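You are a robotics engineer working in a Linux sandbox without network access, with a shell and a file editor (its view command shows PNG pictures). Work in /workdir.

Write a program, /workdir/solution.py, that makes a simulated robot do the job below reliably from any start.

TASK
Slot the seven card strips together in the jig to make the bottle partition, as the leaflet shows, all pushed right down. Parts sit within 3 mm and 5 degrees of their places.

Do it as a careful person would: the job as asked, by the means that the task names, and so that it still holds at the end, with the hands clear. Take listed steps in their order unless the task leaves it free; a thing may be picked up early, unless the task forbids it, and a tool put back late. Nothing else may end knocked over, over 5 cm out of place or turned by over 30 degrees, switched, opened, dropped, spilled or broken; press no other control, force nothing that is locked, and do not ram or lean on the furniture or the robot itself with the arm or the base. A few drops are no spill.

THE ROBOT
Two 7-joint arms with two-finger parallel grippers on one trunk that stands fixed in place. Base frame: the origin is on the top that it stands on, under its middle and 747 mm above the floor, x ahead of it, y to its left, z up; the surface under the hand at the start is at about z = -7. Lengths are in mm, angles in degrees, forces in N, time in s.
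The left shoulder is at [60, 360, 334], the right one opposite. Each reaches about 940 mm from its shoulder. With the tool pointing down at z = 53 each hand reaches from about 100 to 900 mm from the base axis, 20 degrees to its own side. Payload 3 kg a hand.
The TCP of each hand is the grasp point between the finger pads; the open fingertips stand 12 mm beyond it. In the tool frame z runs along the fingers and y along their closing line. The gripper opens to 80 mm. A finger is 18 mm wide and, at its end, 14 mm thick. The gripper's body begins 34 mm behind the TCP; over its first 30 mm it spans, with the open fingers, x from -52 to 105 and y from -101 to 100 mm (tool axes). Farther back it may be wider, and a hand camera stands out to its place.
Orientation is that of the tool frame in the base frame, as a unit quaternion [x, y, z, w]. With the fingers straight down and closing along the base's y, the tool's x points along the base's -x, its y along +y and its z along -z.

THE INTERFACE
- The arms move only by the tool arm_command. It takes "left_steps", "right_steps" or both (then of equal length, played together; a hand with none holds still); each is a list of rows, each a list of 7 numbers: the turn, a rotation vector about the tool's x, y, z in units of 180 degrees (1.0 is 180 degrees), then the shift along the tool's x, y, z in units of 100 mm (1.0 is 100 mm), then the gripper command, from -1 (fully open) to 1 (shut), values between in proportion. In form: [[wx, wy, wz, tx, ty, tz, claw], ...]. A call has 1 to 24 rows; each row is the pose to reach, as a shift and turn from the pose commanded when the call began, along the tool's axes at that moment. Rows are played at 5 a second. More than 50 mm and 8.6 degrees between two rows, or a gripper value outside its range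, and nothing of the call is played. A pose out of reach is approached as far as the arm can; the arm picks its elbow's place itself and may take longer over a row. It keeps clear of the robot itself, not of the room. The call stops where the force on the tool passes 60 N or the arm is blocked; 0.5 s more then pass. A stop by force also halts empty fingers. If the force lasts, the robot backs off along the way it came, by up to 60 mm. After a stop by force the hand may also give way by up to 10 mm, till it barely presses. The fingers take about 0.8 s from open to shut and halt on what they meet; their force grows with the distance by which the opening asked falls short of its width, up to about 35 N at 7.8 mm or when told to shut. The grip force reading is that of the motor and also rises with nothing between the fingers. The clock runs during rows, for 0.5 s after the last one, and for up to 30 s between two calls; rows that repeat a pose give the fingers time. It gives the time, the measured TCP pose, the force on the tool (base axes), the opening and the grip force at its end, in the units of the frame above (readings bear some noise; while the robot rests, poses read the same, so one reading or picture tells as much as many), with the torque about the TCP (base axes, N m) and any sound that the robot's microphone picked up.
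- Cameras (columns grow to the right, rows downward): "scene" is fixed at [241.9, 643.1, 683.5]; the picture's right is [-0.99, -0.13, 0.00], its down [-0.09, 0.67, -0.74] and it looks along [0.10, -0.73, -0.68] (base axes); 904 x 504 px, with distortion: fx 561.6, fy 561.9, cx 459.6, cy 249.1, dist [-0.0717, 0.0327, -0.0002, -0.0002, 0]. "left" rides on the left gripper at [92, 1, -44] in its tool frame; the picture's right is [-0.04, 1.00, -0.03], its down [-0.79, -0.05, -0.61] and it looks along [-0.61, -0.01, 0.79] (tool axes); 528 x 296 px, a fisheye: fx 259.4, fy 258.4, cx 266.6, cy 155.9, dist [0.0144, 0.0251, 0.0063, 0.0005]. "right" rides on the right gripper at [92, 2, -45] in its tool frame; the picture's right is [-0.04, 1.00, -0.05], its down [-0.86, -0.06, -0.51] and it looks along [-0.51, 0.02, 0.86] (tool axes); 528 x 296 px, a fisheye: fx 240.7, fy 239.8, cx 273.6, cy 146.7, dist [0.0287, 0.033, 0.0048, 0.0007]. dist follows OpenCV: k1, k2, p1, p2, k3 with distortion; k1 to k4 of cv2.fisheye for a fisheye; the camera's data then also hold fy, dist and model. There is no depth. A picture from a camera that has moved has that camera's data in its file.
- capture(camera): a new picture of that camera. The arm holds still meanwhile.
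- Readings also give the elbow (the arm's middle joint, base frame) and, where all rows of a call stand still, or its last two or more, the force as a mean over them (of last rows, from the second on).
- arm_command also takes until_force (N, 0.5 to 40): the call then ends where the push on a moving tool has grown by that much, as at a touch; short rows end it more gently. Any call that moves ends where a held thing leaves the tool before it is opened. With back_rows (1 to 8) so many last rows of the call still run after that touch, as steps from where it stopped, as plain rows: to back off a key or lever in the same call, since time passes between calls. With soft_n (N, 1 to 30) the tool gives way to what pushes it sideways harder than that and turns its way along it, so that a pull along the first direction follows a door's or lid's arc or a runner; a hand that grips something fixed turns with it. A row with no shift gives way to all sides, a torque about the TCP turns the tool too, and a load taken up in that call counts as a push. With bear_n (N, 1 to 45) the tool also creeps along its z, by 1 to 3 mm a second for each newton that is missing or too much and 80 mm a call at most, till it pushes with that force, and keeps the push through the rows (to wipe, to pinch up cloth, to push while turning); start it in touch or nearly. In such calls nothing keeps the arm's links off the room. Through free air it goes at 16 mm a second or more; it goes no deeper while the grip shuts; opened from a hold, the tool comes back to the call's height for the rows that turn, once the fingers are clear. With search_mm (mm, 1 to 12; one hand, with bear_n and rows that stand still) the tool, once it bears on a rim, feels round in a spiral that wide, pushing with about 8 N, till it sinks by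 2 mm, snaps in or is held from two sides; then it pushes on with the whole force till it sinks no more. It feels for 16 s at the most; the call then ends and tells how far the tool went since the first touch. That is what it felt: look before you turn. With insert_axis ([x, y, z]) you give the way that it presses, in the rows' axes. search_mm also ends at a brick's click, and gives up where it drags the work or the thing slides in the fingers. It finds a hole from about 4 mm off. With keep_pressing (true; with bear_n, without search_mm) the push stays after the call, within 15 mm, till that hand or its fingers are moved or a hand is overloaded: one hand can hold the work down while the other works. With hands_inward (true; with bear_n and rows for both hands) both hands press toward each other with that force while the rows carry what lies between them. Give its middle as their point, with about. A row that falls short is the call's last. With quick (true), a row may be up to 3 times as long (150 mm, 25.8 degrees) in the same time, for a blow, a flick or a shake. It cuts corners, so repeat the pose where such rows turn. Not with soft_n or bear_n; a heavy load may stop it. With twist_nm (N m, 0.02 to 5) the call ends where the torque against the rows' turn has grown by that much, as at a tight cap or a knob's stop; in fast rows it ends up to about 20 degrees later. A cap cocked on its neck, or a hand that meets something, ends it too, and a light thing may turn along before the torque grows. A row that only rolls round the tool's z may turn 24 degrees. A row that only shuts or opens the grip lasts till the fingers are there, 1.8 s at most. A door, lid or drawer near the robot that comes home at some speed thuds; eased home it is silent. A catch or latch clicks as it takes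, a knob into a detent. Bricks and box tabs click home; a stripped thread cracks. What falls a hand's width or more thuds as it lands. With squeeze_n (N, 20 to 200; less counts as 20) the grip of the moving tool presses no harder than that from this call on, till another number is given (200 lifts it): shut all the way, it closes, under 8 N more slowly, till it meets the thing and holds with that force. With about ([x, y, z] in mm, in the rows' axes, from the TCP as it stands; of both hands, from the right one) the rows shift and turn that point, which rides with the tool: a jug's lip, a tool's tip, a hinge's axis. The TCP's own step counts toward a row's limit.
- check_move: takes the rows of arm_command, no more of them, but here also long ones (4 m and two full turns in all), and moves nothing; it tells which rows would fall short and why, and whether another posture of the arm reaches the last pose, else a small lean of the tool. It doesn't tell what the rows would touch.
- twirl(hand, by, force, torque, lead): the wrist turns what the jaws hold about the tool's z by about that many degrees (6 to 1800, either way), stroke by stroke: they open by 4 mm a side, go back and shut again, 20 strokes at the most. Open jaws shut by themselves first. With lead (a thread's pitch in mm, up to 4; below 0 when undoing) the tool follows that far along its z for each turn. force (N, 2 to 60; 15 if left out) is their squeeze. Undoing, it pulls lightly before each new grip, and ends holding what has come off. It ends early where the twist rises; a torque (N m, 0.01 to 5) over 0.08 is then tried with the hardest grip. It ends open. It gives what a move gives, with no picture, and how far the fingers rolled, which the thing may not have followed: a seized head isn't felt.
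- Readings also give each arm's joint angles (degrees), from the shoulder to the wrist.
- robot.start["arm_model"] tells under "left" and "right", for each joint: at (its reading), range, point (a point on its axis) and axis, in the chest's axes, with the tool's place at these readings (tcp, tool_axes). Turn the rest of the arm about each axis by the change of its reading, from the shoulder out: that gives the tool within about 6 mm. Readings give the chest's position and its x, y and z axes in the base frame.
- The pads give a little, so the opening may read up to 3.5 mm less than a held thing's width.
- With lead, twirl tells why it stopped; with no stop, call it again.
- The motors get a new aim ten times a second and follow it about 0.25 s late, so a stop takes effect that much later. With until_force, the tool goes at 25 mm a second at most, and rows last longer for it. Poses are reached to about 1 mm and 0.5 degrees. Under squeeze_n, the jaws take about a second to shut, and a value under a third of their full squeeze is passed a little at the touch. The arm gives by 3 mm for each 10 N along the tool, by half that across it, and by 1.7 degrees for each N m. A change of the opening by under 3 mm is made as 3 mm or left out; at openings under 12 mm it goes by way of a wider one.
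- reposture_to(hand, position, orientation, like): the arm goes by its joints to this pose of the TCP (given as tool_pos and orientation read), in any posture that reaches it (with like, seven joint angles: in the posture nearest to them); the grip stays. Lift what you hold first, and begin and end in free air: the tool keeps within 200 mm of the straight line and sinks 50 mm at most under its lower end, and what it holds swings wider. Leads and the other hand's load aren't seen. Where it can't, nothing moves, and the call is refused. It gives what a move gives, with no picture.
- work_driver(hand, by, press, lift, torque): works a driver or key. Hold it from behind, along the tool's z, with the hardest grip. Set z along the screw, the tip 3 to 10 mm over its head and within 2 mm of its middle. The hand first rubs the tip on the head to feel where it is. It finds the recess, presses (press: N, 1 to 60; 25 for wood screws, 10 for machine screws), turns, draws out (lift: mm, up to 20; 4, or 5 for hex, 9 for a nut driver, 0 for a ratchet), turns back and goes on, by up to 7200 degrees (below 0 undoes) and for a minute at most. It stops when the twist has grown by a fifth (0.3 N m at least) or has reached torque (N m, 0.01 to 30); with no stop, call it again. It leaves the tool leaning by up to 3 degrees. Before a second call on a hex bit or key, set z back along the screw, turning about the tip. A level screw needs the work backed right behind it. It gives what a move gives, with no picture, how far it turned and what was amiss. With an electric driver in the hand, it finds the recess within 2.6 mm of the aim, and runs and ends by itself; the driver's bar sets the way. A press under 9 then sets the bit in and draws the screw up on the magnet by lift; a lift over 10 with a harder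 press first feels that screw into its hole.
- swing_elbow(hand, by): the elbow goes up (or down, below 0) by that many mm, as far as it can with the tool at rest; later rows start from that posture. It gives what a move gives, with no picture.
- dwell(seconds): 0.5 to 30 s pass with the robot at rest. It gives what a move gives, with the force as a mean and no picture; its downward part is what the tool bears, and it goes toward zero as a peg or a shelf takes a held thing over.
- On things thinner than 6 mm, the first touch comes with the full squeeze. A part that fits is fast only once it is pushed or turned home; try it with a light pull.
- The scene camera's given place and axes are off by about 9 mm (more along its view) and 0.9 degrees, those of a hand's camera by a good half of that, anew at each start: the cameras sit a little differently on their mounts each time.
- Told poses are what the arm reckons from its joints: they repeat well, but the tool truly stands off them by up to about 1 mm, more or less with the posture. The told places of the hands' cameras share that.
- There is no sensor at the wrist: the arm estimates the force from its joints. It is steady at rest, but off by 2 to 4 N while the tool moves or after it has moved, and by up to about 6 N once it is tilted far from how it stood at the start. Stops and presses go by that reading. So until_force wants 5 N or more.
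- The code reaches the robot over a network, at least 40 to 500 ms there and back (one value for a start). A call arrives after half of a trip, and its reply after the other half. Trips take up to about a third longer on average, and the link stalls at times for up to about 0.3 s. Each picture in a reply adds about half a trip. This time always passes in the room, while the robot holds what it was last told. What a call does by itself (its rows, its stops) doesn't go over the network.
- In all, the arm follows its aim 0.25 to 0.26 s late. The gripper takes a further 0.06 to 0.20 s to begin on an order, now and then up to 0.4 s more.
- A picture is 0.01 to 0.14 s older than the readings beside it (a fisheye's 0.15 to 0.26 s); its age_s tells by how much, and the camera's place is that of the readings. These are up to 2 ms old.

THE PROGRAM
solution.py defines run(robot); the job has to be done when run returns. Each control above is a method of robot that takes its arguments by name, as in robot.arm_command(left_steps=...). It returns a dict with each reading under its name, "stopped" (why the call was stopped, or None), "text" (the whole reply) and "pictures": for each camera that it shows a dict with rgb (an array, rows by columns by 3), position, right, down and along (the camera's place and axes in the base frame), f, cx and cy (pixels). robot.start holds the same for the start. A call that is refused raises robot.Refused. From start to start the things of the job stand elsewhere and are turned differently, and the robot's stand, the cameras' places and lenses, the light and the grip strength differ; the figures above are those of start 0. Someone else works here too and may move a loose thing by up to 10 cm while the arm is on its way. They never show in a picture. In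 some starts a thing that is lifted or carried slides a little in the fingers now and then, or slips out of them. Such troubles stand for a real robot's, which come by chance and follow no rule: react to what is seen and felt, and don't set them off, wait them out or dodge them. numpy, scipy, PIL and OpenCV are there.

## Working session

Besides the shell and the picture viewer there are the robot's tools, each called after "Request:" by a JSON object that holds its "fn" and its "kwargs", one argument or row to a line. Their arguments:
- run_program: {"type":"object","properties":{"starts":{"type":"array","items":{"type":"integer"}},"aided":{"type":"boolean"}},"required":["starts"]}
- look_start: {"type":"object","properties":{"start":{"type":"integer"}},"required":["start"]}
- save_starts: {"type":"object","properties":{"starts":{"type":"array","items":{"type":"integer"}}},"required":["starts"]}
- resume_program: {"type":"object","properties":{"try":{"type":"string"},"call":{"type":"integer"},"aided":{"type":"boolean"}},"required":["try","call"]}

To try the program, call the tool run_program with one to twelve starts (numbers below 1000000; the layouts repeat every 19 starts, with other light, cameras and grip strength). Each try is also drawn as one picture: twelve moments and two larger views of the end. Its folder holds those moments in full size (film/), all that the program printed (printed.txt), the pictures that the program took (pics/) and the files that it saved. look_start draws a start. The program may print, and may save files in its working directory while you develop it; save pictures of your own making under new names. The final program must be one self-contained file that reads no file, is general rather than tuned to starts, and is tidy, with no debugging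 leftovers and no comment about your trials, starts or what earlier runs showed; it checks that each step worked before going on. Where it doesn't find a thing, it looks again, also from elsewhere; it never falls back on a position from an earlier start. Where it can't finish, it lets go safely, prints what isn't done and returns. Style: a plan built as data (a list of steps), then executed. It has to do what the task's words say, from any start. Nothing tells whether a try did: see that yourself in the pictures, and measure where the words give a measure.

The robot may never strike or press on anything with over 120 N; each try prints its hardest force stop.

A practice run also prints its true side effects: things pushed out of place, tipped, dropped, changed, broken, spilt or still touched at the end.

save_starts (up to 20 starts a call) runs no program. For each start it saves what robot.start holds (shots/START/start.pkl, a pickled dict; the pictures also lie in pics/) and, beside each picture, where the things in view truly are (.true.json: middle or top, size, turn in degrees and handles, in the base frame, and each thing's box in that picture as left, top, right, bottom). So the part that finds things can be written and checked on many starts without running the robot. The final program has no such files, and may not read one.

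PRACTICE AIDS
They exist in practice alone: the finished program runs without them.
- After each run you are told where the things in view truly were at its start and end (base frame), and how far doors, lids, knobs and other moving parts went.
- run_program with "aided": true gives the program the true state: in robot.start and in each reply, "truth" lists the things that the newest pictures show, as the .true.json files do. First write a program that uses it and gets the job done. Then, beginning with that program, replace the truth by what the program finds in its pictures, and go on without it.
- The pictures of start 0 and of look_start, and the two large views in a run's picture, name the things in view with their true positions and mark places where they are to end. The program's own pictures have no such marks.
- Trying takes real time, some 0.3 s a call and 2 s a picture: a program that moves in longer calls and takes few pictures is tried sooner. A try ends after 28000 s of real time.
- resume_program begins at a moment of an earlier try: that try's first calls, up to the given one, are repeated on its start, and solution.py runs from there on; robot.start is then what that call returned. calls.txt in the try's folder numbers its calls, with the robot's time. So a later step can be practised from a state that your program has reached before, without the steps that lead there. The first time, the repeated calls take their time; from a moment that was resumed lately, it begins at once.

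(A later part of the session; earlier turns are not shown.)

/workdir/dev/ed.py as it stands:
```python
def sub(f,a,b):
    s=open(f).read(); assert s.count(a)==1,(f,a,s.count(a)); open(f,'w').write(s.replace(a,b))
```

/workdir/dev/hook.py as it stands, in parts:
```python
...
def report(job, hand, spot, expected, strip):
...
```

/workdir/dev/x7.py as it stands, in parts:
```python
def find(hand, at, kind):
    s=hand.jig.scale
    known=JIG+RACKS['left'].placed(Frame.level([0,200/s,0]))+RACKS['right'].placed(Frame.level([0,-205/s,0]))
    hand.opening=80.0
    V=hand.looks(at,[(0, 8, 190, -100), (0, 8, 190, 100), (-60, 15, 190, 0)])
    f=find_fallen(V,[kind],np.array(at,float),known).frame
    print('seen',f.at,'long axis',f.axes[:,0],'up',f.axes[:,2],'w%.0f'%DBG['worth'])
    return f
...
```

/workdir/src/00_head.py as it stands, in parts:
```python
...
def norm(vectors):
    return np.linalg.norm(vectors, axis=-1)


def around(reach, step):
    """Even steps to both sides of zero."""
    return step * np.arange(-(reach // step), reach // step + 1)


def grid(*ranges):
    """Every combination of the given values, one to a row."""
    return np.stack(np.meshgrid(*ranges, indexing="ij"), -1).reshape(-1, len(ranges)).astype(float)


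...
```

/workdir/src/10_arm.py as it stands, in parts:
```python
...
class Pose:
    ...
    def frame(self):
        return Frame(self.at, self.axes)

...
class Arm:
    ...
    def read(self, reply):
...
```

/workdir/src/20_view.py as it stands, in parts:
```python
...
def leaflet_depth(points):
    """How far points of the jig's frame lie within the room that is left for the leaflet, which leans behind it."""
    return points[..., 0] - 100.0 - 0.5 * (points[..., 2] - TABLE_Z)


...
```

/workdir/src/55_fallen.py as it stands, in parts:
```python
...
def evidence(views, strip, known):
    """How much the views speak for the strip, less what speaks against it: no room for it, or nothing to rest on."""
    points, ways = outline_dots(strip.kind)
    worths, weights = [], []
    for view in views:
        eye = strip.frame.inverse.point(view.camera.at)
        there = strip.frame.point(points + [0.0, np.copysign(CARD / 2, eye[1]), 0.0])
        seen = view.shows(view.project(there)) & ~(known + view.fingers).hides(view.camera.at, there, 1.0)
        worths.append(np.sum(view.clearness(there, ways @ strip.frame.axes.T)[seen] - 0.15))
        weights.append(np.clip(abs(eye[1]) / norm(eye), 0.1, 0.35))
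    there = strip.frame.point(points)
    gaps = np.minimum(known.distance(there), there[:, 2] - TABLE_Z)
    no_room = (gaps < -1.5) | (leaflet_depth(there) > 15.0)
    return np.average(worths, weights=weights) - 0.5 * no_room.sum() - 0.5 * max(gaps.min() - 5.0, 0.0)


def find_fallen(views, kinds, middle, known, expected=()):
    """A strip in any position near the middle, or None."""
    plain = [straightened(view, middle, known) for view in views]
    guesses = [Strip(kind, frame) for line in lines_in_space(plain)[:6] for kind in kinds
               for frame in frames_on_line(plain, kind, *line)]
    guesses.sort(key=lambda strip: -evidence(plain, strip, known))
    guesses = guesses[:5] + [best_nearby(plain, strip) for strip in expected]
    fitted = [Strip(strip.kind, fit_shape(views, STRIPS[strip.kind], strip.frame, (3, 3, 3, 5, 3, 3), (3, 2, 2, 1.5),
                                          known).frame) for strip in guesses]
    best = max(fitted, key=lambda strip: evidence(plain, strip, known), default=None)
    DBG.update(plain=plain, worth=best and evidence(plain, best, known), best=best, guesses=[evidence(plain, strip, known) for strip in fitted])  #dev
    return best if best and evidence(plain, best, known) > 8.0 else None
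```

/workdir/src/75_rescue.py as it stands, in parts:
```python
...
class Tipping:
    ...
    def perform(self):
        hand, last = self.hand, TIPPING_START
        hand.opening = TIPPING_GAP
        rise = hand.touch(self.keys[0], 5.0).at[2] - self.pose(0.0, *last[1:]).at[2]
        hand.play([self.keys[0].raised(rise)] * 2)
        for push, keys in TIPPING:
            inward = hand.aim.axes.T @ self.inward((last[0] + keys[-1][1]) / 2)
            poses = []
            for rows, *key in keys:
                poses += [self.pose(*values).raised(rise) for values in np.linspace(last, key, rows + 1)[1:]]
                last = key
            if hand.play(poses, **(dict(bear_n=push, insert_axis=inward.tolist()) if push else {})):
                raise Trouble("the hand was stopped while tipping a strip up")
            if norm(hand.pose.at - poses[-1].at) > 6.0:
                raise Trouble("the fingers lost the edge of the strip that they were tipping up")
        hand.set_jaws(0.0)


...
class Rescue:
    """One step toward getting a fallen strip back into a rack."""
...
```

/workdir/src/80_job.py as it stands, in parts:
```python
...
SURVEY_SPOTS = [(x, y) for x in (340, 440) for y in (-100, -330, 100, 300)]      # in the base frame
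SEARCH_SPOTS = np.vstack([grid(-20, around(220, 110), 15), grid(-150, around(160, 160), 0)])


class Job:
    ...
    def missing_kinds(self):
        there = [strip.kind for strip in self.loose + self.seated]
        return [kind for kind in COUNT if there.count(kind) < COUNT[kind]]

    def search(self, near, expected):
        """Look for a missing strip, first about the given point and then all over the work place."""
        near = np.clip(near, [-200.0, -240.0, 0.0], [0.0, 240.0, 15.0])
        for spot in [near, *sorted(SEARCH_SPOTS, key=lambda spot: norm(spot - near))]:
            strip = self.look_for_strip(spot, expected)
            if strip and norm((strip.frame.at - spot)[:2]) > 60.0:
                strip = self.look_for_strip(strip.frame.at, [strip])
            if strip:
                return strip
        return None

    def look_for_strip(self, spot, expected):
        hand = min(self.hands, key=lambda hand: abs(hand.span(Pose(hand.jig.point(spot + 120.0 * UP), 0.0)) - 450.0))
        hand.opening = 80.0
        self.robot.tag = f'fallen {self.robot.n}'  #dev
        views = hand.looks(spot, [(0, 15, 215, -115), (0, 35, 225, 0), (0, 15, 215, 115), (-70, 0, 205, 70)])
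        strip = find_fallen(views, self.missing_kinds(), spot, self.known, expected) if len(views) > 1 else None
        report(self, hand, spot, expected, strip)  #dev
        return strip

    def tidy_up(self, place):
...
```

```bash
cd /workdir && cat > /tmp/e.py <<'EOF'
exec(open('dev/ed.py').read())
sub('src/55_fallen.py','''    """A strip in any position near the middle, or None."""''','''    """The likeliest strip in any position near the middle, with the evidence for it."""''')
sub('src/55_fallen.py','''    return best if best and evidence(plain, best, known) > 8.0 else None''','''    return (evidence(plain, best, known) if best else 0.0), best''')
sub('src/55_fallen.py','''(leaflet_depth(there) > 15.0)''','''(leaflet_depth(there) > 15.0) | (np.abs(there[:, 1]) > 335.0)''')
sub('src/80_job.py','''        for spot in [near, *sorted(SEARCH_SPOTS, key=lambda spot: norm(spot - near))]:
            strip = self.look_for_strip(spot, expected)
            if strip and norm((strip.frame.at - spot)[:2]) > 60.0:
                strip = self.look_for_strip(strip.frame.at, [strip])
            if strip:
                return strip
        return None
''','''        finds = [(LIKELY, None)]
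        for spot in [near, *sorted(SEARCH_SPOTS, key=lambda spot: norm(spot - near))]:
            worth, strip = self.look_for_strip(spot, expected)
            if worth > 0.7 * LIKELY and norm((strip.frame.at - spot)[:2]) > 60.0:
                worth, strip = self.look_for_strip(strip.frame.at, [strip])
            finds.append((worth, strip))
            if worth > SURE:
                break
        return max(finds, key=lambda find: find[0])[1]
''')
sub('src/80_job.py','''        strip = find_fallen(views, self.missing_kinds(), spot, self.known, expected) if len(views) > 1 else None
        report(self, hand, spot, expected, strip)  #dev
        return strip
''','''        find = find_fallen(views, self.missing_kinds(), spot, self.known, expected) if len(views) > 1 else (0.0, None)
        report(self, hand, spot, expected, find[1])  #dev
        return find
''')
sub('src/80_job.py','''grid(-150, around(160, 160), 0)])
''','''grid(-150, around(160, 160), 0)])
LIKELY, SURE = 8.0, 14.0      # evidence for a fallen strip
''')
sub('src/75_rescue.py','poses[-1].at) > 6.0','poses[-1].at) > 10.0')
EOF
python3 /tmp/e.py; cat > dev/x13.py <<'EOF'

def _stop(self, *a): raise KeyError('needs pushing')
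Rescue.slide = Rescue.drag = Rescue.lay_flat = _stop
EOF
python3 dev/build.py dev/x13.py
```

```text
(no output)
```

Request:
{"fn": "run_program", "kwargs": {
  "starts": [119,120,121,122,123,124,125,126,127,128,129,130]
}}

```text
start 119: the program ran to its end; ended at 492 s after 295 calls; force stops 5, the hardest at 104 N; side effects: the hand isn't clear of part short; picture: runs/061_start119/film.png
truly, at the start (base frame, mm): long strip middle [303.0, -166.0, 28.0], turned 13.0 degrees; long strip middle [305.0, -201.0, 28.0], turned 13.0 degrees; long strip middle [318.0, -232.0, 28.0], turned 13.0 degrees; short strip middle [392.0, -544.0, 28.0], turned 13.0 degrees; short strip middle [399.0, -577.0, 28.0], turned 13.0 degrees; short strip middle [407.0, -610.0, 28.0], turned 13.0 degrees; short strip middle [415.0, -642.0, 28.0], turned 13.0 degrees; spine cloth roll middle [506.0, -112.0, 5.0], turned -117.0 degrees; green swatch middle [351.0, -52.0, 11.0], turned -66.0 degrees; blue swatch middle [331.0, 29.0, 11.0], turned -77.0 degrees; leaflet middle [595.0, -411.0, 131.0], turned -79.0 degrees; orange swatch middle [335.0, 108.0, 11.0], turned -77.0 degrees; leaflet middle [494.0, 235.0, 131.0], turned -77.0 degrees; purple swatch middle [199.0, -80.0, 11.0], turned -77.0 degrees; red swatch middle [193.0, 82.0, 11.0], turned -70.0 degrees; cream swatch middle [150.0, -24.0, 11.0], turned -54.0 degrees
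truly, at the end (base frame, mm): long strip middle [393.0, -385.0, 32.0], turned -77.0 degrees; long strip middle [356.0, -394.0, 32.0], turned -77.0 degrees; long strip middle [320.0, -402.0, 32.0], turned -77.0 degrees; short strip middle [392.0, -544.0, 28.0], turned 13.0 degrees; short strip middle [344.0, -338.0, 32.0], turned 13.0 degrees; short strip middle [361.0, -412.0, 33.0], turned 13.0 degrees; short strip middle [352.0, -376.0, 32.0], turned 13.0 degrees; leaflet middle [595.0, -411.0, 131.0], turned -79.0 degrees; purple swatch middle [199.0, -80.0, 11.0], turned -77.0 degrees; green swatch middle [351.0, -52.0, 11.0], turned -66.0 degrees; spine cloth roll middle [506.0, -112.0, 5.0], turned -117.0 degrees; cream swatch middle [150.0, -24.0, 11.0], turned -54.0 degrees; blue swatch middle [331.0, 29.0, 11.0], turned -77.0 degrees; spine cloth roll middle [488.0, -736.0, 5.0], turned -126.0 degrees
lR0.6 lR0.3 lR0.4 sR-0.7 p0.6,0.8,0.7 sR-0.4 p0.8,0.9,0.8 sR-0.0 Setback: the right arm does not reach [ 307. -347.   85.].
Setback: the right arm does not reach [ 307. -347.   85.].
Setback: the right arm does not reach [ 307. -347.   85.].
Setback: the right arm does not reach [ 307. -347.   85.].
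FAILED push the outer left short strip right down
real 667 cpu 15

start 120: the program ran to its end; ended at 1250 s after 735 calls; force stops 1, the hardest at 64 N; side effects: none; picture: runs/061_start120/film.png
truly, at the start (base frame, mm): 
truly, at the end (base frame, mm): long strip middle [334.0, -139.0, 37.0], turned -104.0 degrees; long strip middle [262.0, -120.0, 37.0], turned -104.0 degrees; long strip middle [298.0, -129.0, 37.0], turned 76.0 degrees; short strip middle [293.0, -148.0, 38.0], turned -14.0 degrees; short strip middle [312.0, -76.0, 38.0], turned -14.0 degrees; short strip middle [303.0, -112.0, 37.0], turned 166.0 degrees; short strip middle [285.0, -183.0, 37.0], turned -15.0 degrees; title cover middle [367.0, 542.0, 18.0], turned -104.0 degrees; spine cloth roll middle [266.0, -544.0, 10.0], turned -117.0 degrees; cut board pile middle [446.0, -540.0, 18.0], turned -16.0 degrees; binding nut middle [327.0, 418.0, 4.0], turned 128.0 degrees; red swatch middle [351.0, 366.0, 17.0], turned -104.0 degrees; cream swatch middle [311.0, 298.0, 17.0], turned -104.0 degrees
lL1.0 lL0.4 Setback: row 1 steps farther than a row can; nothing moved.
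Setback: row 1 steps farther than a row can; nothing moved.
Setback: the left arm does not reach [ 243. -344.  115.].
Setback: row 1 steps farther than a row can; nothing moved.
Setback: the left arm does not reach [ 243. -344.  115.].
Setback: the left arm does not reach [ 243. -344.  115.].
lR-0.0 sR-0.2 p-0.0,0.6,0.3 sL0.5 p0.3,0.4,0.5 sR-0.5 p0.1,0.0,0.2 Setback: the left arm does not reach [ 248. -357.  350.].
Setback: the left arm does not reach [ 253. -380.  115.].
Setback: the left arm does not reach [ 247. -353.  350.].
Setback: the left arm does not reach [ 248. -357.  350.].
Setback: the left arm does not reach [ 253. -380.  115.].
sR-1.1 p0.2,0.5,0.3 The partition is made, with all seven strips right down.
real 1313 cpu 51

start 121: the program ran to its end; ended at 844 s after 452 calls; force stops 0; side effects: none; picture: runs/061_start121/film.png
truly, at the start (base frame, mm): long strip middle [350.0, 207.0, 32.0], turned -8.0 degrees; long strip middle [335.0, 175.0, 32.0], turned -8.0 degrees; long strip middle [330.0, 143.0, 32.0], turned -8.0 degrees; short strip middle [283.0, -177.0, 32.0], turned -8.0 degrees; short strip middle [278.0, -209.0, 32.0], turned -8.0 degrees; short strip middle [274.0, -241.0, 32.0], turned -8.0 degrees; short strip middle [269.0, -274.0, 32.0], turned -8.0 degrees; leaflet middle [565.0, -30.0, 127.0], turned -100.0 degrees; cut board pile middle [489.0, -394.0, 16.0], turned -20.0 degrees; spine cloth roll middle [601.0, 254.0, 9.0], turned -125.0 degrees; green swatch middle [437.0, 303.0, 16.0], turned -98.0 degrees; blue swatch middle [438.0, 380.0, 16.0], turned -98.0 degrees; spine cloth roll middle [315.0, -390.0, 9.0], turned -85.0 degrees; leaflet middle [666.0, 511.0, 127.0], turned -98.0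 degrees; orange swatch middle [470.0, 452.0, 16.0], turned -98.0 degrees
truly, at the end (base frame, mm): long strip middle [270.0, -17.0, 36.0], turned 82.0 degrees; long strip middle [306.0, -22.0, 36.0], turned 82.0 degrees; long strip middle [342.0, -28.0, 36.0], turned -98.0 degrees; short strip middle [309.0, -4.0, 36.0], turned -8.0 degrees; short strip middle [303.0, -41.0, 36.0], turned -8.0 degrees; short strip middle [326.0, -143.0, 16.0], turned -8.0 degrees; short strip middle [269.0, -274.0, 32.0], turned -8.0 degrees; orange swatch middle [470.0, 452.0, 16.0], turned -98.0 degrees; spine cloth roll middle [315.0, -390.0, 9.0], turned -85.0 degrees; blue swatch middle [438.0, 380.0, 16.0], turned -98.0 degrees; cut board pile middle [489.0, -394.0, 16.0], turned -20.0 degrees; leaflet middle [666.0, 511.0, 127.0], turned -98.0 degrees; purple swatch middle [275.0, 327.0, 16.0], turned -98.0 degrees
lL0.0 lR0.0 lR-0.5 sL0.9 p0.6,0.5,0.6 sL0.6 p0.6,0.6,0.4 Setback: the left arm was stopped: the held thing left the tool; the commanded pose is now the measured one.
Setback: a short strip no longer stands where it did.
Setback: a short strip no longer stands where it did.
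Setback: a short strip no longer stands where it did.
Setback: a short strip no longer stands where it did.
Setback: a short strip no longer stands where it did.
Setback: a short strip no longer stands where it did.
Setback: a short strip no longer stands where it did.
Setback: a short strip no longer stands where it did.
FAILED slot in the outer left short strip
real 776 cpu 39

start 122: the program ran to its end; ended at 688 s after 390 calls; force stops 0; side effects: none; picture: runs/061_start122/film.png
truly, at the start (base frame, mm): long strip middle [337.0, 198.0, 34.0], turned -8.0 degrees; long strip middle [333.0, 166.0, 34.0], turned -8.0 degrees; long strip middle [281.0, -219.0, 34.0], turned 172.0 degrees; short strip middle [272.0, -283.0, 34.0], turned 172.0 degrees; short strip middle [285.0, -187.0, 34.0], turned -8.0 degrees; short strip middle [277.0, -251.0, 34.0], turned -8.0 degrees; short strip middle [329.0, 134.0, 34.0], turned -8.0 degrees; leaflet middle [529.0, -55.0, 138.0], turned -101.0 degrees; spine cloth roll middle [609.0, 231.0, 13.0], turned -90.0 degrees; green swatch middle [434.0, 295.0, 19.0], turned -98.0 degrees; spine cloth roll middle [360.0, -407.0, 13.0], turned -128.0 degrees; blue swatch middle [424.0, 378.0, 19.0], turned -97.0 degrees; orange swatch middle [465.0, 444.0, 19.0], turned -98.0 degrees; leaflet middle [660.0, 505.0, 138.0], turned -98.0 degrees; cut board pile middle [499.0, -494.0, 18.0], turned -12.0 degrees; purple swatch middle [277.0, 328.0, 19.0], turned -110.0 degrees
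truly, at the end (base frame, mm): long strip middle [306.0, -33.0, 38.0], turned -98.0 degrees; long strip middle [342.0, -37.0, 38.0], turned -98.0 degrees; long strip middle [271.0, -28.0, 38.0], turned 82.0 degrees; short strip middle [299.0, -86.0, 38.0], turned 172.0 degrees; short strip middle [304.0, -50.0, 38.0], turned -8.0 degrees; short strip middle [314.0, 21.0, 38.0], turned -8.0 degrees; short strip middle [309.0, -15.0, 38.0], turned -8.0 degrees; red swatch middle [302.0, 466.0, 19.0], turned -98.0 degrees; cut board pile middle [499.0, -494.0, 18.0], turned -12.0 degrees; orange swatch middle [465.0, 444.0, 19.0], turned -98.0 degrees; spine cloth roll middle [360.0, -407.0, 13.0], turned -128.0 degrees; cream swatch middle [270.0, 394.0, 19.0], turned -98.0 degrees; blue swatch middle [424.0, 378.0, 19.0], turned -97.0 degrees; leaflet middle [660.0, 505.0, 138.0], turned -98.0 degrees; purple swatch middle [277.0, 328.0, 19.0], turned -110.0 degrees
lL0.0 lL0.2 lL-0.2 sL0.6 p0.3,0.3,0.2 sL0.3 p0.2,0.4,0.3 Setback: a short strip slid in the fingers.
sL0.4 p0.2,0.3,0.1 sL0.8 p0.2,0.4,0.4 The partition is made, with all seven strips right down.
real 895 cpu 28

start 123: the program ran to its end; ended at 1122 s after 536 calls; force stops 0; side effects: none; picture: runs/061_start123/film.png
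truly, at the start (base frame, mm): long strip middle [270.0, 343.0, 33.0], turned 12.0 degrees; long strip middle [276.0, 311.0, 33.0], turned 12.0 degrees; long strip middle [355.0, -69.0, 33.0], turned -168.0 degrees; short strip middle [348.0, -37.0, 33.0], turned 12.0 degrees; short strip middle [283.0, 279.0, 33.0], turned -168.0 degrees; short strip middle [362.0, -102.0, 33.0], turned 12.0 degrees; short strip middle [369.0, -134.0, 33.0], turned 12.0 degrees; cut board pile middle [633.0, -227.0, 53.0], turned 15.0 degrees; leaflet middle [566.0, 95.0, 130.0], turned -79.0 degrees; spine cloth roll middle [456.0, 386.0, 11.0], turned -73.0 degrees; green swatch middle [319.0, 458.0, 17.0], turned -79.0 degrees; spine cloth roll middle [485.0, -260.0, 11.0], turned -107.0 degrees; blue swatch middle [287.0, 533.0, 17.0], turned -76.0 degrees; purple swatch middle [175.0, 441.0, 17.0], turned -63.0 degrees; orange swatch middle [309.0, 617.0, 17.0], turned -78.0 degrees
truly, at the end (base frame, mm): long strip middle [281.0, 108.0, 37.0], turned -78.0 degrees; long strip middle [317.0, 116.0, 37.0], turned -78.0 degrees; long strip middle [353.0, 123.0, 37.0], turned 102.0 degrees; short strip middle [313.0, 134.0, 37.0], turned -168.0 degrees; short strip middle [328.0, 61.0, 37.0], turned 12.0 degrees; short strip middle [321.0, 97.0, 37.0], turned 12.0 degrees; short strip middle [306.0, 170.0, 37.0], turned -168.0 degrees; leaflet middle [472.0, 740.0, 130.0], turned -78.0 degrees; orange swatch middle [309.0, 617.0, 17.0], turned -78.0 degrees; blue swatch middle [287.0, 533.0, 17.0], turned -76.0 degrees; green swatch middle [319.0, 458.0, 17.0], turned -79.0 degrees; red swatch middle [148.0, 584.0, 17.0], turned -78.0 degrees; purple swatch middle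 [175.0, 441.0, 17.0], turned -63.0 degrees; cream swatch middle [119.0, 498.0, 17.0], turned -82.0 degrees; spine cloth roll middle [456.0, 386.0, 11.0], turned -73.0 degrees; binding nut middle [71.0, 574.0, 3.0], turned 84.0 degrees
lL0.3 Setback: a long strip slid in the fingers.
lL0.7 Setback: row 1 steps farther than a row can; nothing moved.
lR-0.1 sR0.3 p0.4,0.6,0.2 sR0.0 p0.3,0.3,0.1 sR1.2 p0.7,0.4,0.8 sR0.2 p0.3,0.3,0.4 p0.4,0.4,0.5 p0.4,0.4,0.5 p0.6,0.3,0.3 p0.6,0.4,0.6 The partition is made, with all seven strips right down.
real 1433 cpu 37

start 124: the program ran to its end; ended at 680 s after 364 calls; force stops 0; side effects: none; picture: runs/061_start124/film.png
truly, at the start (base frame, mm): long strip middle [321.0, 255.0, 29.0], turned -10.0 degrees; long strip middle [248.0, -161.0, 29.0], turned -10.0 degrees; long strip middle [236.0, -228.0, 29.0], turned -10.0 degrees; short strip middle [254.0, -128.0, 29.0], turned -10.0 degrees; short strip middle [315.0, 221.0, 29.0], turned -10.0 degrees; short strip middle [242.0, -194.0, 29.0], turned -10.0 degrees; short strip middle [309.0, 188.0, 29.0], turned -10.0 degrees; leaflet middle [506.0, -34.0, 119.0], turned -91.0 degrees; orange swatch middle [458.0, 494.0, 12.0], turned -100.0 degrees; leaflet middle [655.0, 547.0, 119.0], turned -100.0 degrees; blue swatch middle [423.0, 423.0, 12.0], turned -100.0 degrees; green swatch middle [421.0, 346.0, 12.0], turned -100.0 degrees; cream swatch middle [285.0, 456.0, 12.0], turned -81.0 degrees; red swatch middle [287.0, 522.0, 12.0], turned -84.0 degrees; purple swatch middle [259.0, 374.0, 12.0], turned -100.0 degrees; spine cloth roll middle [536.0, 243.0, 7.0], turned -49.0 degrees
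truly, at the end (base frame, mm): long strip middle [244.0, 30.0, 33.0], turned -100.0 degrees; long strip middle [318.0, 17.0, 33.0], turned -100.0 degrees; long strip middle [280.0, 24.0, 33.0], turned -100.0 degrees; short strip middle [284.0, 42.0, 33.0], turned -11.0 degrees; short strip middle [271.0, -32.0, 33.0], turned -10.0 degrees; short strip middle [277.0, 5.0, 33.0], turned -11.0 degrees; short strip middle [290.0, 80.0, 33.0], turned -10.0 degrees; red swatch middle [287.0, 522.0, 12.0], turned -84.0 degrees; title cover middle [298.0, 698.0, 13.0], turned -100.0 degrees; cream swatch middle [285.0, 456.0, 12.0], turned -81.0 degrees; orange swatch middle [458.0, 494.0, 12.0], turned -100.0 degrees; blue swatch middle [423.0, 423.0, 12.0], turned -100.0 degrees; purple swatch middle [259.0, 374.0, 12.0], turned -100.0 degrees; cut board pile middle [462.0, -397.0, 10.0], turned 34.0 degrees; leaflet middle [655.0, 547.0, 119.0], turned -100.0 degrees; green swatch middle [421.0, 346.0, 12.0], turned -100.0 degrees
lL0.2 lL0.1 lL0.1 sL-0.1 p0.5,0.4,0.4 sL0.2 p0.0,0.2,0.2 sR1.1 p-0.1,0.2,0.0 sL0.5 p0.0,0.1,0.2 The partition is made, with all seven strips right down.
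real 938 cpu 25

start 125: the program ran to its end; ended at 842 s after 472 calls; force stops 0; side effects: none; picture: runs/061_start125/film.png
truly, at the start (base frame, mm): 
truly, at the end (base frame, mm): long strip middle [270.0, 56.0, 30.0], turned 95.0 degrees; long strip middle [306.0, 59.0, 30.0], turned 95.0 degrees; long strip middle [343.0, 63.0, 30.0], turned 95.0 degrees; short strip middle [308.0, 41.0, 31.0], turned 5.0 degrees; short strip middle [305.0, 78.0, 31.0], turned 5.0 degrees; short strip middle [301.0, 115.0, 31.0], turned 5.0 degrees; short strip middle [312.0, 4.0, 30.0], turned 5.0 degrees; leaflet middle [529.0, 663.0, 129.0], turned -85.0 degrees; orange swatch middle [349.0, 571.0, 10.0], turned -99.0 degrees; blue swatch middle [317.0, 492.0, 10.0], turned -97.0 degrees; green swatch middle [350.0, 412.0, 10.0], turned -94.0 degrees; purple swatch middle [194.0, 400.0, 10.0], turned -84.0 degrees
lR25.8 Setback: a long strip slipped out of the fingers.
<38,0,29 t0 y-90 w19?> p0.3,0.7,0.4 Setback: a long strip slid in the fingers.
lR0.1 lR0.8 Setback: a short strip slid in the fingers.
sL0.7 p0.2,0.4,0.5 sL0.1 p0.5,0.1,0.3 sL0.0 p0.3,0.4,0.4 sR0.5 p0.6,0.7,0.4 The partition is made, with all seven strips right down.
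real 1071 cpu 44

start 126: the program ran to its end; ended at 708 s after 367 calls; force stops 1, the hardest at 97 N; side effects: none; picture: runs/061_start126/film.png
truly, at the start (base frame, mm): long strip middle [306.0, 235.0, 36.0], turned 0.0 degrees; long strip middle [306.0, 202.0, 36.0], turned 0.0 degrees; long strip middle [306.0, 168.0, 36.0], turned 0.0 degrees; short strip middle [308.0, -153.0, 36.0], turned 0.0 degrees; short strip middle [308.0, -186.0, 36.0], turned 0.0 degrees; short strip middle [309.0, -220.0, 36.0], turned 0.0 degrees; short strip middle [309.0, -254.0, 36.0], turned 0.0 degrees; spine cloth roll middle [534.0, 247.0, 13.0], turned 135.0 degrees; leaflet middle [563.0, -58.0, 138.0], turned -85.0 degrees; cut board pile middle [543.0, -409.0, 19.0], turned 39.0 degrees; green swatch middle [388.0, 343.0, 19.0], turned -90.0 degrees; spine cloth roll middle [392.0, -306.0, 13.0], turned -123.0 degrees; blue swatch middle [365.0, 417.0, 19.0], turned -95.0 degrees; orange swatch middle [398.0, 495.0, 19.0], turned -90.0 degrees; leaflet middle [582.0, 583.0, 138.0], turned -90.0 degrees; purple swatch middle [247.0, 343.0, 19.0], turned -95.0 degrees
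truly, at the end (base frame, mm): long strip middle [270.0, 2.0, 40.0], turned 90.0 degrees; long strip middle [307.0, 2.0, 40.0], turned 90.0 degrees; long strip middle [345.0, 2.0, 40.0], turned 90.0 degrees; short strip middle [307.0, 21.0, 40.0], turned 1.0 degrees; short strip middle [308.0, -17.0, 40.0], turned 0.0 degrees; short strip middle [307.0, 59.0, 40.0], turned 1.0 degrees; short strip middle [308.0, -55.0, 40.0], turned 1.0 degrees; orange swatch middle [398.0, 495.0, 19.0], turned -90.0 degrees; red swatch middle [261.0, 495.0, 19.0], turned -89.0 degrees; leaflet middle [582.0, 583.0, 138.0], turned -90.0 degrees; title cover middle [204.0, 668.0, 19.0], turned -90.0 degrees; blue swatch middle [365.0, 417.0, 19.0], turned -95.0 degrees; cream swatch middle [212.0, 418.0, 19.0], turned -90.0 degrees; green swatch middle [388.0, 343.0, 19.0], turned -90.0 degrees; purple swatch middle [247.0, 343.0, 19.0], turned -95.0 degrees; cut board pile middle [543.0, -409.0, 19.0], turned 39.0 degrees
lR-0.6 lR0.6 lR-0.0 sR-0.2 p0.7,0.5,0.4 sL0.5 p0.6,0.6,0.5 sR-0.1 p0.6,0.6,0.7 sR-0.0 p0.5,0.3,0.3 The partition is made, with all seven strips right down.
real 971 cpu 26

start 127: the program ran to its end; ended at 756 s after 434 calls; force stops 1, the hardest at 74 N; side effects: none; picture: runs/061_start127/film.png
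truly, at the start (base frame, mm): 
truly, at the end (base frame, mm): long strip middle [247.0, 43.0, 33.0], turned -97.0 degrees; long strip middle [282.0, 38.0, 33.0], turned 83.0 degrees; long strip middle [317.0, 34.0, 33.0], turned 83.0 degrees; short strip middle [284.0, 56.0, 33.0], turned -7.0 degrees; short strip middle [280.0, 21.0, 33.0], turned -7.0 degrees; short strip middle [289.0, 91.0, 33.0], turned -7.0 degrees; short strip middle [276.0, -15.0, 33.0], turned -7.0 degrees; red swatch middle [272.0, 536.0, 14.0], turned -97.0 degrees; orange swatch middle [407.0, 525.0, 14.0], turned -106.0 degrees; blue swatch middle [397.0, 442.0, 14.0], turned -87.0 degrees; cream swatch middle [233.0, 455.0, 14.0], turned -81.0 degrees; leaflet middle [629.0, 580.0, 136.0], turned -97.0 degrees; purple swatch middle [226.0, 386.0, 14.0], turned -99.0 degrees; cut board pile middle [451.0, -387.0, 13.0], turned -26.0 degrees; green swatch middle [392.0, 358.0, 14.0], turned -93.0 degrees
lR0.4 lR0.3 lL0.0 Setback: a short strip slid in the fingers.
sL-0.3 p0.4,0.3,0.6 sL0.1 p0.3,0.6,0.3 sL0.7 p0.3,0.5,0.7 Setback: a short strip slid in the fingers.
sL0.1 p0.5,0.5,0.5 The partition is made, with all seven strips right down.
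real 912 cpu 29

start 128: the program ran to its end; ended at 922 s after 538 calls; force stops 0; side effects: none; picture: runs/061_start128/film.png
truly, at the start (base frame, mm): 
truly, at the end (base frame, mm): 
lL0.2 lL-0.1 Setback: row 1 steps farther than a row can; nothing moved.
Setback: row 1 steps farther than a row can; nothing moved.
Setback: the left arm does not reach [ 254. -361.  115.].
Setback: the left arm does not reach [ 248. -336.  350.].
lR-0.1 Setback: a short strip slid in the fingers.
sL0.3 p0.6,0.6,0.4 sL0.2 p0.6,0.4,0.3 sR-0.0 p0.2,0.0,0.0 sR-0.1 p0.6,0.5,0.7 The partition is made, with all seven strips right down.
real 1053 cpu 39

start 129: the program ran to its end; ended at 978 s after 444 calls; force stops 0; side effects: none; picture: runs/061_start129/film.png
truly, at the start (base frame, mm): long strip middle [329.0, -195.0, 27.0], turned 179.0 degrees; long strip middle [328.0, -262.0, 27.0], turned -1.0 degrees; long strip middle [330.0, -162.0, 27.0], turned -1.0 degrees; short strip middle [333.0, 160.0, 27.0], turned -1.0 degrees; short strip middle [334.0, 226.0, 27.0], turned 179.0 degrees; short strip middle [329.0, -228.0, 27.0], turned -1.0 degrees; short strip middle [334.0, 193.0, 27.0], turned -1.0 degrees; spine cloth roll middle [591.0, 300.0, 4.0], turned -117.0 degrees; leaflet middle [538.0, -56.0, 124.0], turned -91.0 degrees; green swatch middle [419.0, 333.0, 11.0], turned -91.0 degrees; spine cloth roll middle [447.0, -320.0, 4.0], turned -80.0 degrees; blue swatch middle [397.0, 406.0, 11.0], turned -79.0 degrees; cut board pile middle [608.0, -431.0, 10.0], turned -14.0 degrees; leaflet middle [617.0, 570.0, 124.0], turned -91.0 degrees; orange swatch middle [431.0, 485.0, 11.0], turned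 -91.0 degrees; purple swatch middle [259.0, 325.0, 11.0], turned -98.0 degrees
truly, at the end (base frame, mm): long strip middle [332.0, -6.0, 31.0], turned 89.0 degrees; long strip middle [295.0, -6.0, 31.0], turned 89.0 degrees; long strip middle [369.0, -7.0, 31.0], turned -91.0 degrees; short strip middle [332.0, 12.0, 31.0], turned 0.0 degrees; short strip middle [333.0, 49.0, 31.0], turned 179.0 degrees; short strip middle [331.0, -62.0, 31.0], turned -1.0 degrees; short strip middle [332.0, -25.0, 31.0], turned -1.0 degrees; title cover middle [241.0, 661.0, 11.0], turned -91.0 degrees; red swatch middle [267.0, 487.0, 11.0], turned -91.0 degrees; orange swatch middle [431.0, 485.0, 11.0], turned -91.0 degrees; binding nut middle [174.0, 552.0, -3.0], turned 45.0 degrees; leaflet middle [617.0, 570.0, 124.0], turned -91.0 degrees; blue swatch middle [397.0, 406.0, 11.0], turned -79.0 degrees; cream swatch middle [244.0, 411.0, 11.0], turned -91.0 degrees; green swatch middle [419.0, 333.0, 11.0], turned -91.0 degrees; purple swatch middle [259.0, 325.0, 11.0], turned -98.0 degrees
lL0.6 lL0.4 lR-0.3 sR0.4 p0.6,0.5,0.6 sL0.2 p0.2,0.2,0.3 p0.3,0.2,0.3 Setback: the left arm was stopped: the held thing left the tool; the commanded pose is now the measured one.
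Setback: the right arm was stopped: the held thing left the tool; the commanded pose is now the measured one.
sL0.1 p0.2,0.2,0.1 sR-0.4 p0.6,0.4,0.4 The partition is made, with all seven strips right down.
real 1206 cpu 30

start 130: the program ran to its end; ended at 1106 s after 581 calls; force stops 1, the hardest at 76 N; side effects: none; picture: runs/061_start130/film.png
truly, at the start (base frame, mm): long strip middle [272.0, -282.0, 32.0], turned -8.0 degrees; long strip middle [328.0, 103.0, 32.0], turned -8.0 degrees; long strip middle [323.0, 72.0, 32.0], turned -8.0 degrees; short strip middle [333.0, 134.0, 32.0], turned -8.0 degrees; short strip middle [277.0, -251.0, 32.0], turned -8.0 degrees; short strip middle [268.0, -313.0, 32.0], turned -8.0 degrees; short strip middle [263.0, -345.0, 32.0], turned -8.0 degrees; cut board pile middle [496.0, -571.0, 60.0], turned -5.0 degrees; leaflet middle [556.0, -147.0, 136.0], turned -104.0 degrees; spine cloth roll middle [316.0, -513.0, 11.0], turned -126.0 degrees; spine cloth roll middle [625.0, 151.0, 11.0], turned -90.0 degrees; green swatch middle [430.0, 231.0, 17.0], turned -98.0 degrees
truly, at the end (base frame, mm): long strip middle [265.0, -90.0, 36.0], turned 82.0 degrees; long strip middle [335.0, -100.0, 36.0], turned 82.0 degrees; long strip middle [300.0, -95.0, 36.0], turned 82.0 degrees; short strip middle [302.0, -78.0, 36.0], turned -8.0 degrees; short strip middle [297.0, -113.0, 36.0], turned -8.0 degrees; short strip middle [307.0, -43.0, 36.0], turned -8.0 degrees; short strip middle [292.0, -148.0, 36.0], turned -8.0 degrees; cut board pile middle [496.0, -571.0, 60.0], turned -5.0 degrees; spine cloth roll middle [316.0, -513.0, 11.0], turned -126.0 degrees; leaflet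 middle [657.0, 441.0, 136.0], turned -97.0 degrees; blue swatch middle [430.0, 308.0, 17.0], turned -98.0 degrees
lR0.5 lR0.5 Setback: the left arm does not reach [ 272. -282.  115.].
Setback: the left arm does not reach [ 272. -282.  115.].
lR1.0 sR0.1 p0.5,0.4,0.3 sR0.1 p0.4,0.3,0.4 Setback: the left arm does not reach [ 285. -316.  115.].
sR0.6 p0.2,0.5,0.5 Setback: row 1 steps farther than a row can; nothing moved.
Setback: row 1 steps farther than a row can; nothing moved.
Setback: row 1 steps farther than a row can; nothing moved.
Setback: the left arm does not reach [ 245. -342.  115.].
sR-0.4 p0.7,0.1,0.4 The partition is made, with all seven strips right down.
real 1173 cpu 41
```

```bash
cd /workdir && for s in 119 120 126 127 130; do echo "=== $s"; grep -B3 -A1 'STOP' runs/061_start$s/trace.txt | grep -v CHECKP | grep -B3 -A1 'STOP.*\(force on\|passed\|blocked\|overl\|N\b\)' | cut -c1-230 | head -14; done; grep -ho 'STOP.*' runs/061_*/trace.txt | cut -c1-30 | sed 's/[0-9.]\+/N/g' | sort | uniq -c
```

```text
=== 119
164 t273 arm r [18.9 18.9 105.1] h0.1 p10.0 b0.1 F[-0.7 0.3 -0.2] g14.1   
165 t275 arm r [-0.5 19.1 104.3] h-30.1 p0.0 b0.0 F[0.3 -0.9 1.4] g0.0   
166 t280 arm r [1.6 18.3 68.4] h-29.9 p0.2 b-0.1 F[-12.6 1.7 30.3] g0.0 until=7.0 STOP  the force on the tool changed by as muc 
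167 t283 arm r [2.7 17.3 68.8] h-29.9 p5.1 b-1.3 F[-9.8 3.3 20.6] g0.0  STOP  the force on the tool passed its limit  ['stops so far: 1, the hardest at 104 N']
168 t284 arm r [1.3 17.7 80.6] h-29.9 p0.1 b0.2 F[-1.0 -1.1 -0.4] g0.0   
169 t286 arm r [-36.0 18.2 80.0] h-29.9 p0.1 b0.3 F[-0.0 0.3 -0.1] g0.0   
170 t288 arm r [-36.7 17.7 68.6] h-29.9 p-0.3 b0.2 F[-0.4 0.2 0.9] g0.0 until=7.0 STOP  the force on the tool changed by as muc 
171 t290 arm r [-35.9 17.3 68.6] h-29.9 p0.2 b-0.3 F[0.7 0.4 5.6] g0.0  STOP  the force on the tool passed its limit  ['stops so far: 2, the hardest at 104 N']
172 t291 arm r [-37.3 18.4 80.5] h-29.9 p0.3 b-0.2 F[-0.0 -0.6 0.7] g0.0   
173 t293 arm r [38.6 18.1 80.6] h-29.9 p0.1 b0.2 F[-1.2 0.7 0.7] g0.0   
174 t295 arm r [38.8 18.4 68.8] h-29.9 p0.0 b0.2 F[-0.2 -0.1 2.2] g0.0 until=7.0 STOP  the force on the tool changed by as muc 
175 t297 arm r [38.5 18.5 68.5] h-30.1 p-0.2 b-0.1 F[-4.4 2.3 40.8] g0.0   
--
210 t355 arm r [19.2 -18.9 104.8] h-0.0 p9.9 b-0.0 F[-2.5 0.3 0.0] g14.1   
=== 120
394 t656 arm r [18.3 18.5 104.3] h0.1 p0.1 b-0.0 F[0.2 -0.3 1.7] g14.0   
395 t657 arm r [0.3 18.3 103.6] h29.9 p0.1 b0.0 F[0.3 0.3 1.8] g0.0   
396 t662 arm r [0.7 19.4 66.9] h29.8 p0.1 b0.0 F[-0.2 -1.2 1.2] g0.0 until=7.0 STOP  the force on the tool changed by as muc 
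397 t664 arm r [-0.1 18.8 66.5] h30.2 p-0.2 b-0.1 F[-7.7 -11.9 45.6] g0.0   
398 t666 arm r [-0.0 18.5 79.3] h30.2 p0.0 b0.0 F[-0.3 -0.4 0.9] g0.0   
399 t667 arm r [-36.9 18.1 78.9] h30.2 p0.0 b0.0 F[-0.1 0.4 1.1] g0.0   
400 t669 arm r [-36.5 18.3 67.1] h30.2 p0.0 b0.0 F[-0.1 0.4 1.3] g0.0 until=7.0 STOP  the force on the tool changed by as muc 
401 t672 arm r [-36.8 18.8 67.3] h30.2 p-0.2 b-0.1 F[0.0 -0.4 0.7] g0.0  STOP  the force on the tool passed its limit  ['stops so far: 1, the hardest at 64 N']
402 t673 arm r [-37.3 18.7 79.2] h30.3 p-0.3 b-0.2 F[-0.3 -0.7 1.0] g0.0   
403 t674 arm r [37.2 18.4 78.8] h30.1 p0.0 b0.0 F[-0.4 -1.0 1.6] g0.0   
404 t677 arm r [36.7 18.8 67.1] h30.1 p0.0 b0.0 F[-0.1 -0.1 2.0] g0.0 until=7.0 STOP  the force on the tool changed by as muc 
405 t679 arm r [37.0 19.1 66.8] h30.1 p-0.2 b-0.0 F[-6.6 -6.8 38.5] g0.0   
--
444 t757 arm l [0.4 -19.6 66.9] h-149.9 p0.3 b0.4 F[-6.6 5.9 26.3] g0.0   
=== 126
202 t378 arm r [19.1 19.2 104.3] h0.1 p-0.0 b0.1 F[0.5 -0.1 -0.5] g13.9   
203 t380 arm r [-0.6 19.2 104.7] h30.1 p-0.1 b-0.0 F[0.0 0.4 -0.9] g0.0   
204 t385 arm r [-0.7 19.5 68.5] h30.1 p-0.1 b-0.0 F[0.7 -1.4 1.1] g0.0 until=7.0 STOP  the force on the tool changed by as muc 
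205 t387 arm r [0.1 19.1 68.5] h30.0 p-0.2 b-0.1 F[-0.5 0.6 -0.9] g10.0  STOP  the force on the tool passed its limit  ['stops so far: 1, the hardest at 97 N']
206 t388 arm r [0.7 19.4 81.0] h30.0 p-0.2 b-0.1 F[-0.6 0.1 -1.3] g0.0   
207 t390 arm r [-37.1 18.5 81.0] h30.0 p-0.4 b0.0 F[-0.1 -0.8 -0.2] g0.0   
208 t392 arm r [-37.9 19.0 68.5] h30.0 p-0.2 b-0.1 F[-0.2 -0.7 0.3] g0.0 until=7.0 STOP  the force on the tool changed by as muc 
209 t395 arm r [-37.9 19.3 68.3] h29.9 p0.1 b0.1 F[-4.8 -9.4 29.8] g0.2   
210 t396 arm r [-37.9 19.0 81.0] h29.9 p0.2 b0.1 F[0.7 -0.0 -0.3] g0.0   
211 t398 arm r [38.2 19.3 80.4] h30.0 p0.3 b0.1 F[-0.3 -0.3 1.1] g0.0   
212 t400 arm r [38.4 19.4 68.4] h30.0 p0.3 b0.1 F[-1.2 0.9 2.0] g0.0 until=7.0 STOP  the force on the tool changed by as muc 
213 t403 arm r [38.4 19.5 68.2] h29.9 p-0.3 b-0.1 F[-6.0 -8.6 28.8] g0.0   
--
248 t475 arm l [19.0 -18.9 105.2] h0.1 p0.3 b0.1 F[-0.5 2.0 -0.8] g13.9   
=== 127
182 t309 arm l [17.9 -188.7 38.7] h-0.3 p-0.2 b0.0 F[-0.5 0.6 -0.1] g1.8   
183 t311 arm l [17.4 -189.0 59.0] h-0.3 p-0.2 b0.0 F[1.6 1.7 -1.0] g0.9   
184 t312 arm l [17.3 -189.0 58.9] h0.2 p-0.2 b0.0 F[1.2 2.1 -0.8] g0.9 until=8.0  
185 t314 arm l [17.4 -189.8 54.4] h-0.1 p0.2 b0.1 F[0.1 0.0 -0.5] g0.9 until=8.0 STOP  the force on the tool changed by as muc 
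186 t315 arm l [18.0 -189.0 54.2] h-0.1 p0.2 b0.1 F[0.4 -0.3 -1.0] g13.9   
--
234 t400 arm l [17.5 17.4 102.1] h0.2 p-0.1 b0.1 F[-0.7 -0.3 -0.8] g13.8   
235 t402 arm l [0.1 17.8 102.1] h-30.2 p0.1 b-0.1 F[0.3 1.9 -0.6] g0.0   
236 t407 arm l [0.4 17.9 65.0] h-30.1 p0.1 b-0.1 F[-0.8 2.4 1.6] g0.0 until=7.0 STOP  the force on the tool changed by as muc 
237 t409 arm l [0.5 17.8 64.7] h-30.1 p-0.1 b-0.3 F[-4.2 11.3 42.6] g0.0   
238 t410 arm l [-0.4 17.4 77.2] h-30.1 p0.1 b-0.1 F[0.0 1.6 -0.8] g0.0   
239 t412 arm l [-36.1 18.2 77.1] h-30.1 p0.1 b-0.1 F[0.8 0.6 0.0] g0.0   
240 t414 arm l [-35.1 17.4 65.0] h-30.1 p0.1 b-0.1 F[-0.5 0.1 0.8] g0.0 until=7.0 STOP  the force on the tool changed by as muc 
241 t416 arm l [-35.2 17.2 64.6] h-30.1 p-0.1 b0.0 F[-5.9 8.9 53.4] g0.0   
=== 130
266 t501 arm r [17.6 17.2 101.7] h0.2 p0.2 b0.1 F[0.4 0.6 -0.2] g13.8   
267 t503 arm r [0.1 18.1 101.5] h30.0 p0.0 b0.0 F[1.6 -0.2 -0.9] g0.0   
268 t508 arm r [0.7 18.5 64.7] h30.0 p0.0 b0.0 F[-0.3 -0.0 1.8] g0.0 until=7.0 STOP  the force on the tool changed by as muc 
269 t510 arm r [0.2 18.2 64.6] h30.0 p-0.1 b-0.0 F[-5.7 -8.4 31.4] g0.0   
270 t512 arm r [-0.9 17.5 77.3] h30.0 p0.0 b0.0 F[-0.6 0.4 0.4] g0.0   
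271 t514 arm r [-34.5 17.8 77.5] h30.0 p-0.1 b-0.0 F[0.3 -0.6 0.4] g0.0   
272 t516 arm r [-35.6 17.8 65.0] h30.0 p0.0 b0.0 F[0.3 0.7 1.0] g0.0 until=7.0 STOP  the force on the tool changed by as muc 
273 t518 arm r [-35.5 18.2 64.6] h30.0 p-0.2 b0.1 F[-6.8 -6.0 32.0] g0.0   
274 t520 arm r [-35.7 17.6 76.7] h30.0 p0.0 b0.0 F[1.0 -0.2 -0.3] g0.0   
275 t522 arm r [36.2 17.5 76.9] h30.0 p0.0 b0.0 F[0.9 -1.2 -0.7] g0.0   
276 t524 arm r [35.1 17.7 64.7] h30.0 p0.0 b0.0 F[0.9 -0.1 0.2] g0.0 until=7.0 STOP  the force on the tool changed by as muc 
277 t527 arm r [35.3 18.1 64.4] h30.0 p-0.1 b-0.0 F[-4.8 -8.1 28.7] g0.0   
--
307 t584 arm r [18.0 -17.4 101.9] h-0.2 p19.9 b-0.2 F[1.1 1.4 0.8] g13.8   
    141 STOP  the force on the tool ch
      9 STOP  the force on the tool pa
      5 STOP  the held thing left the 
```

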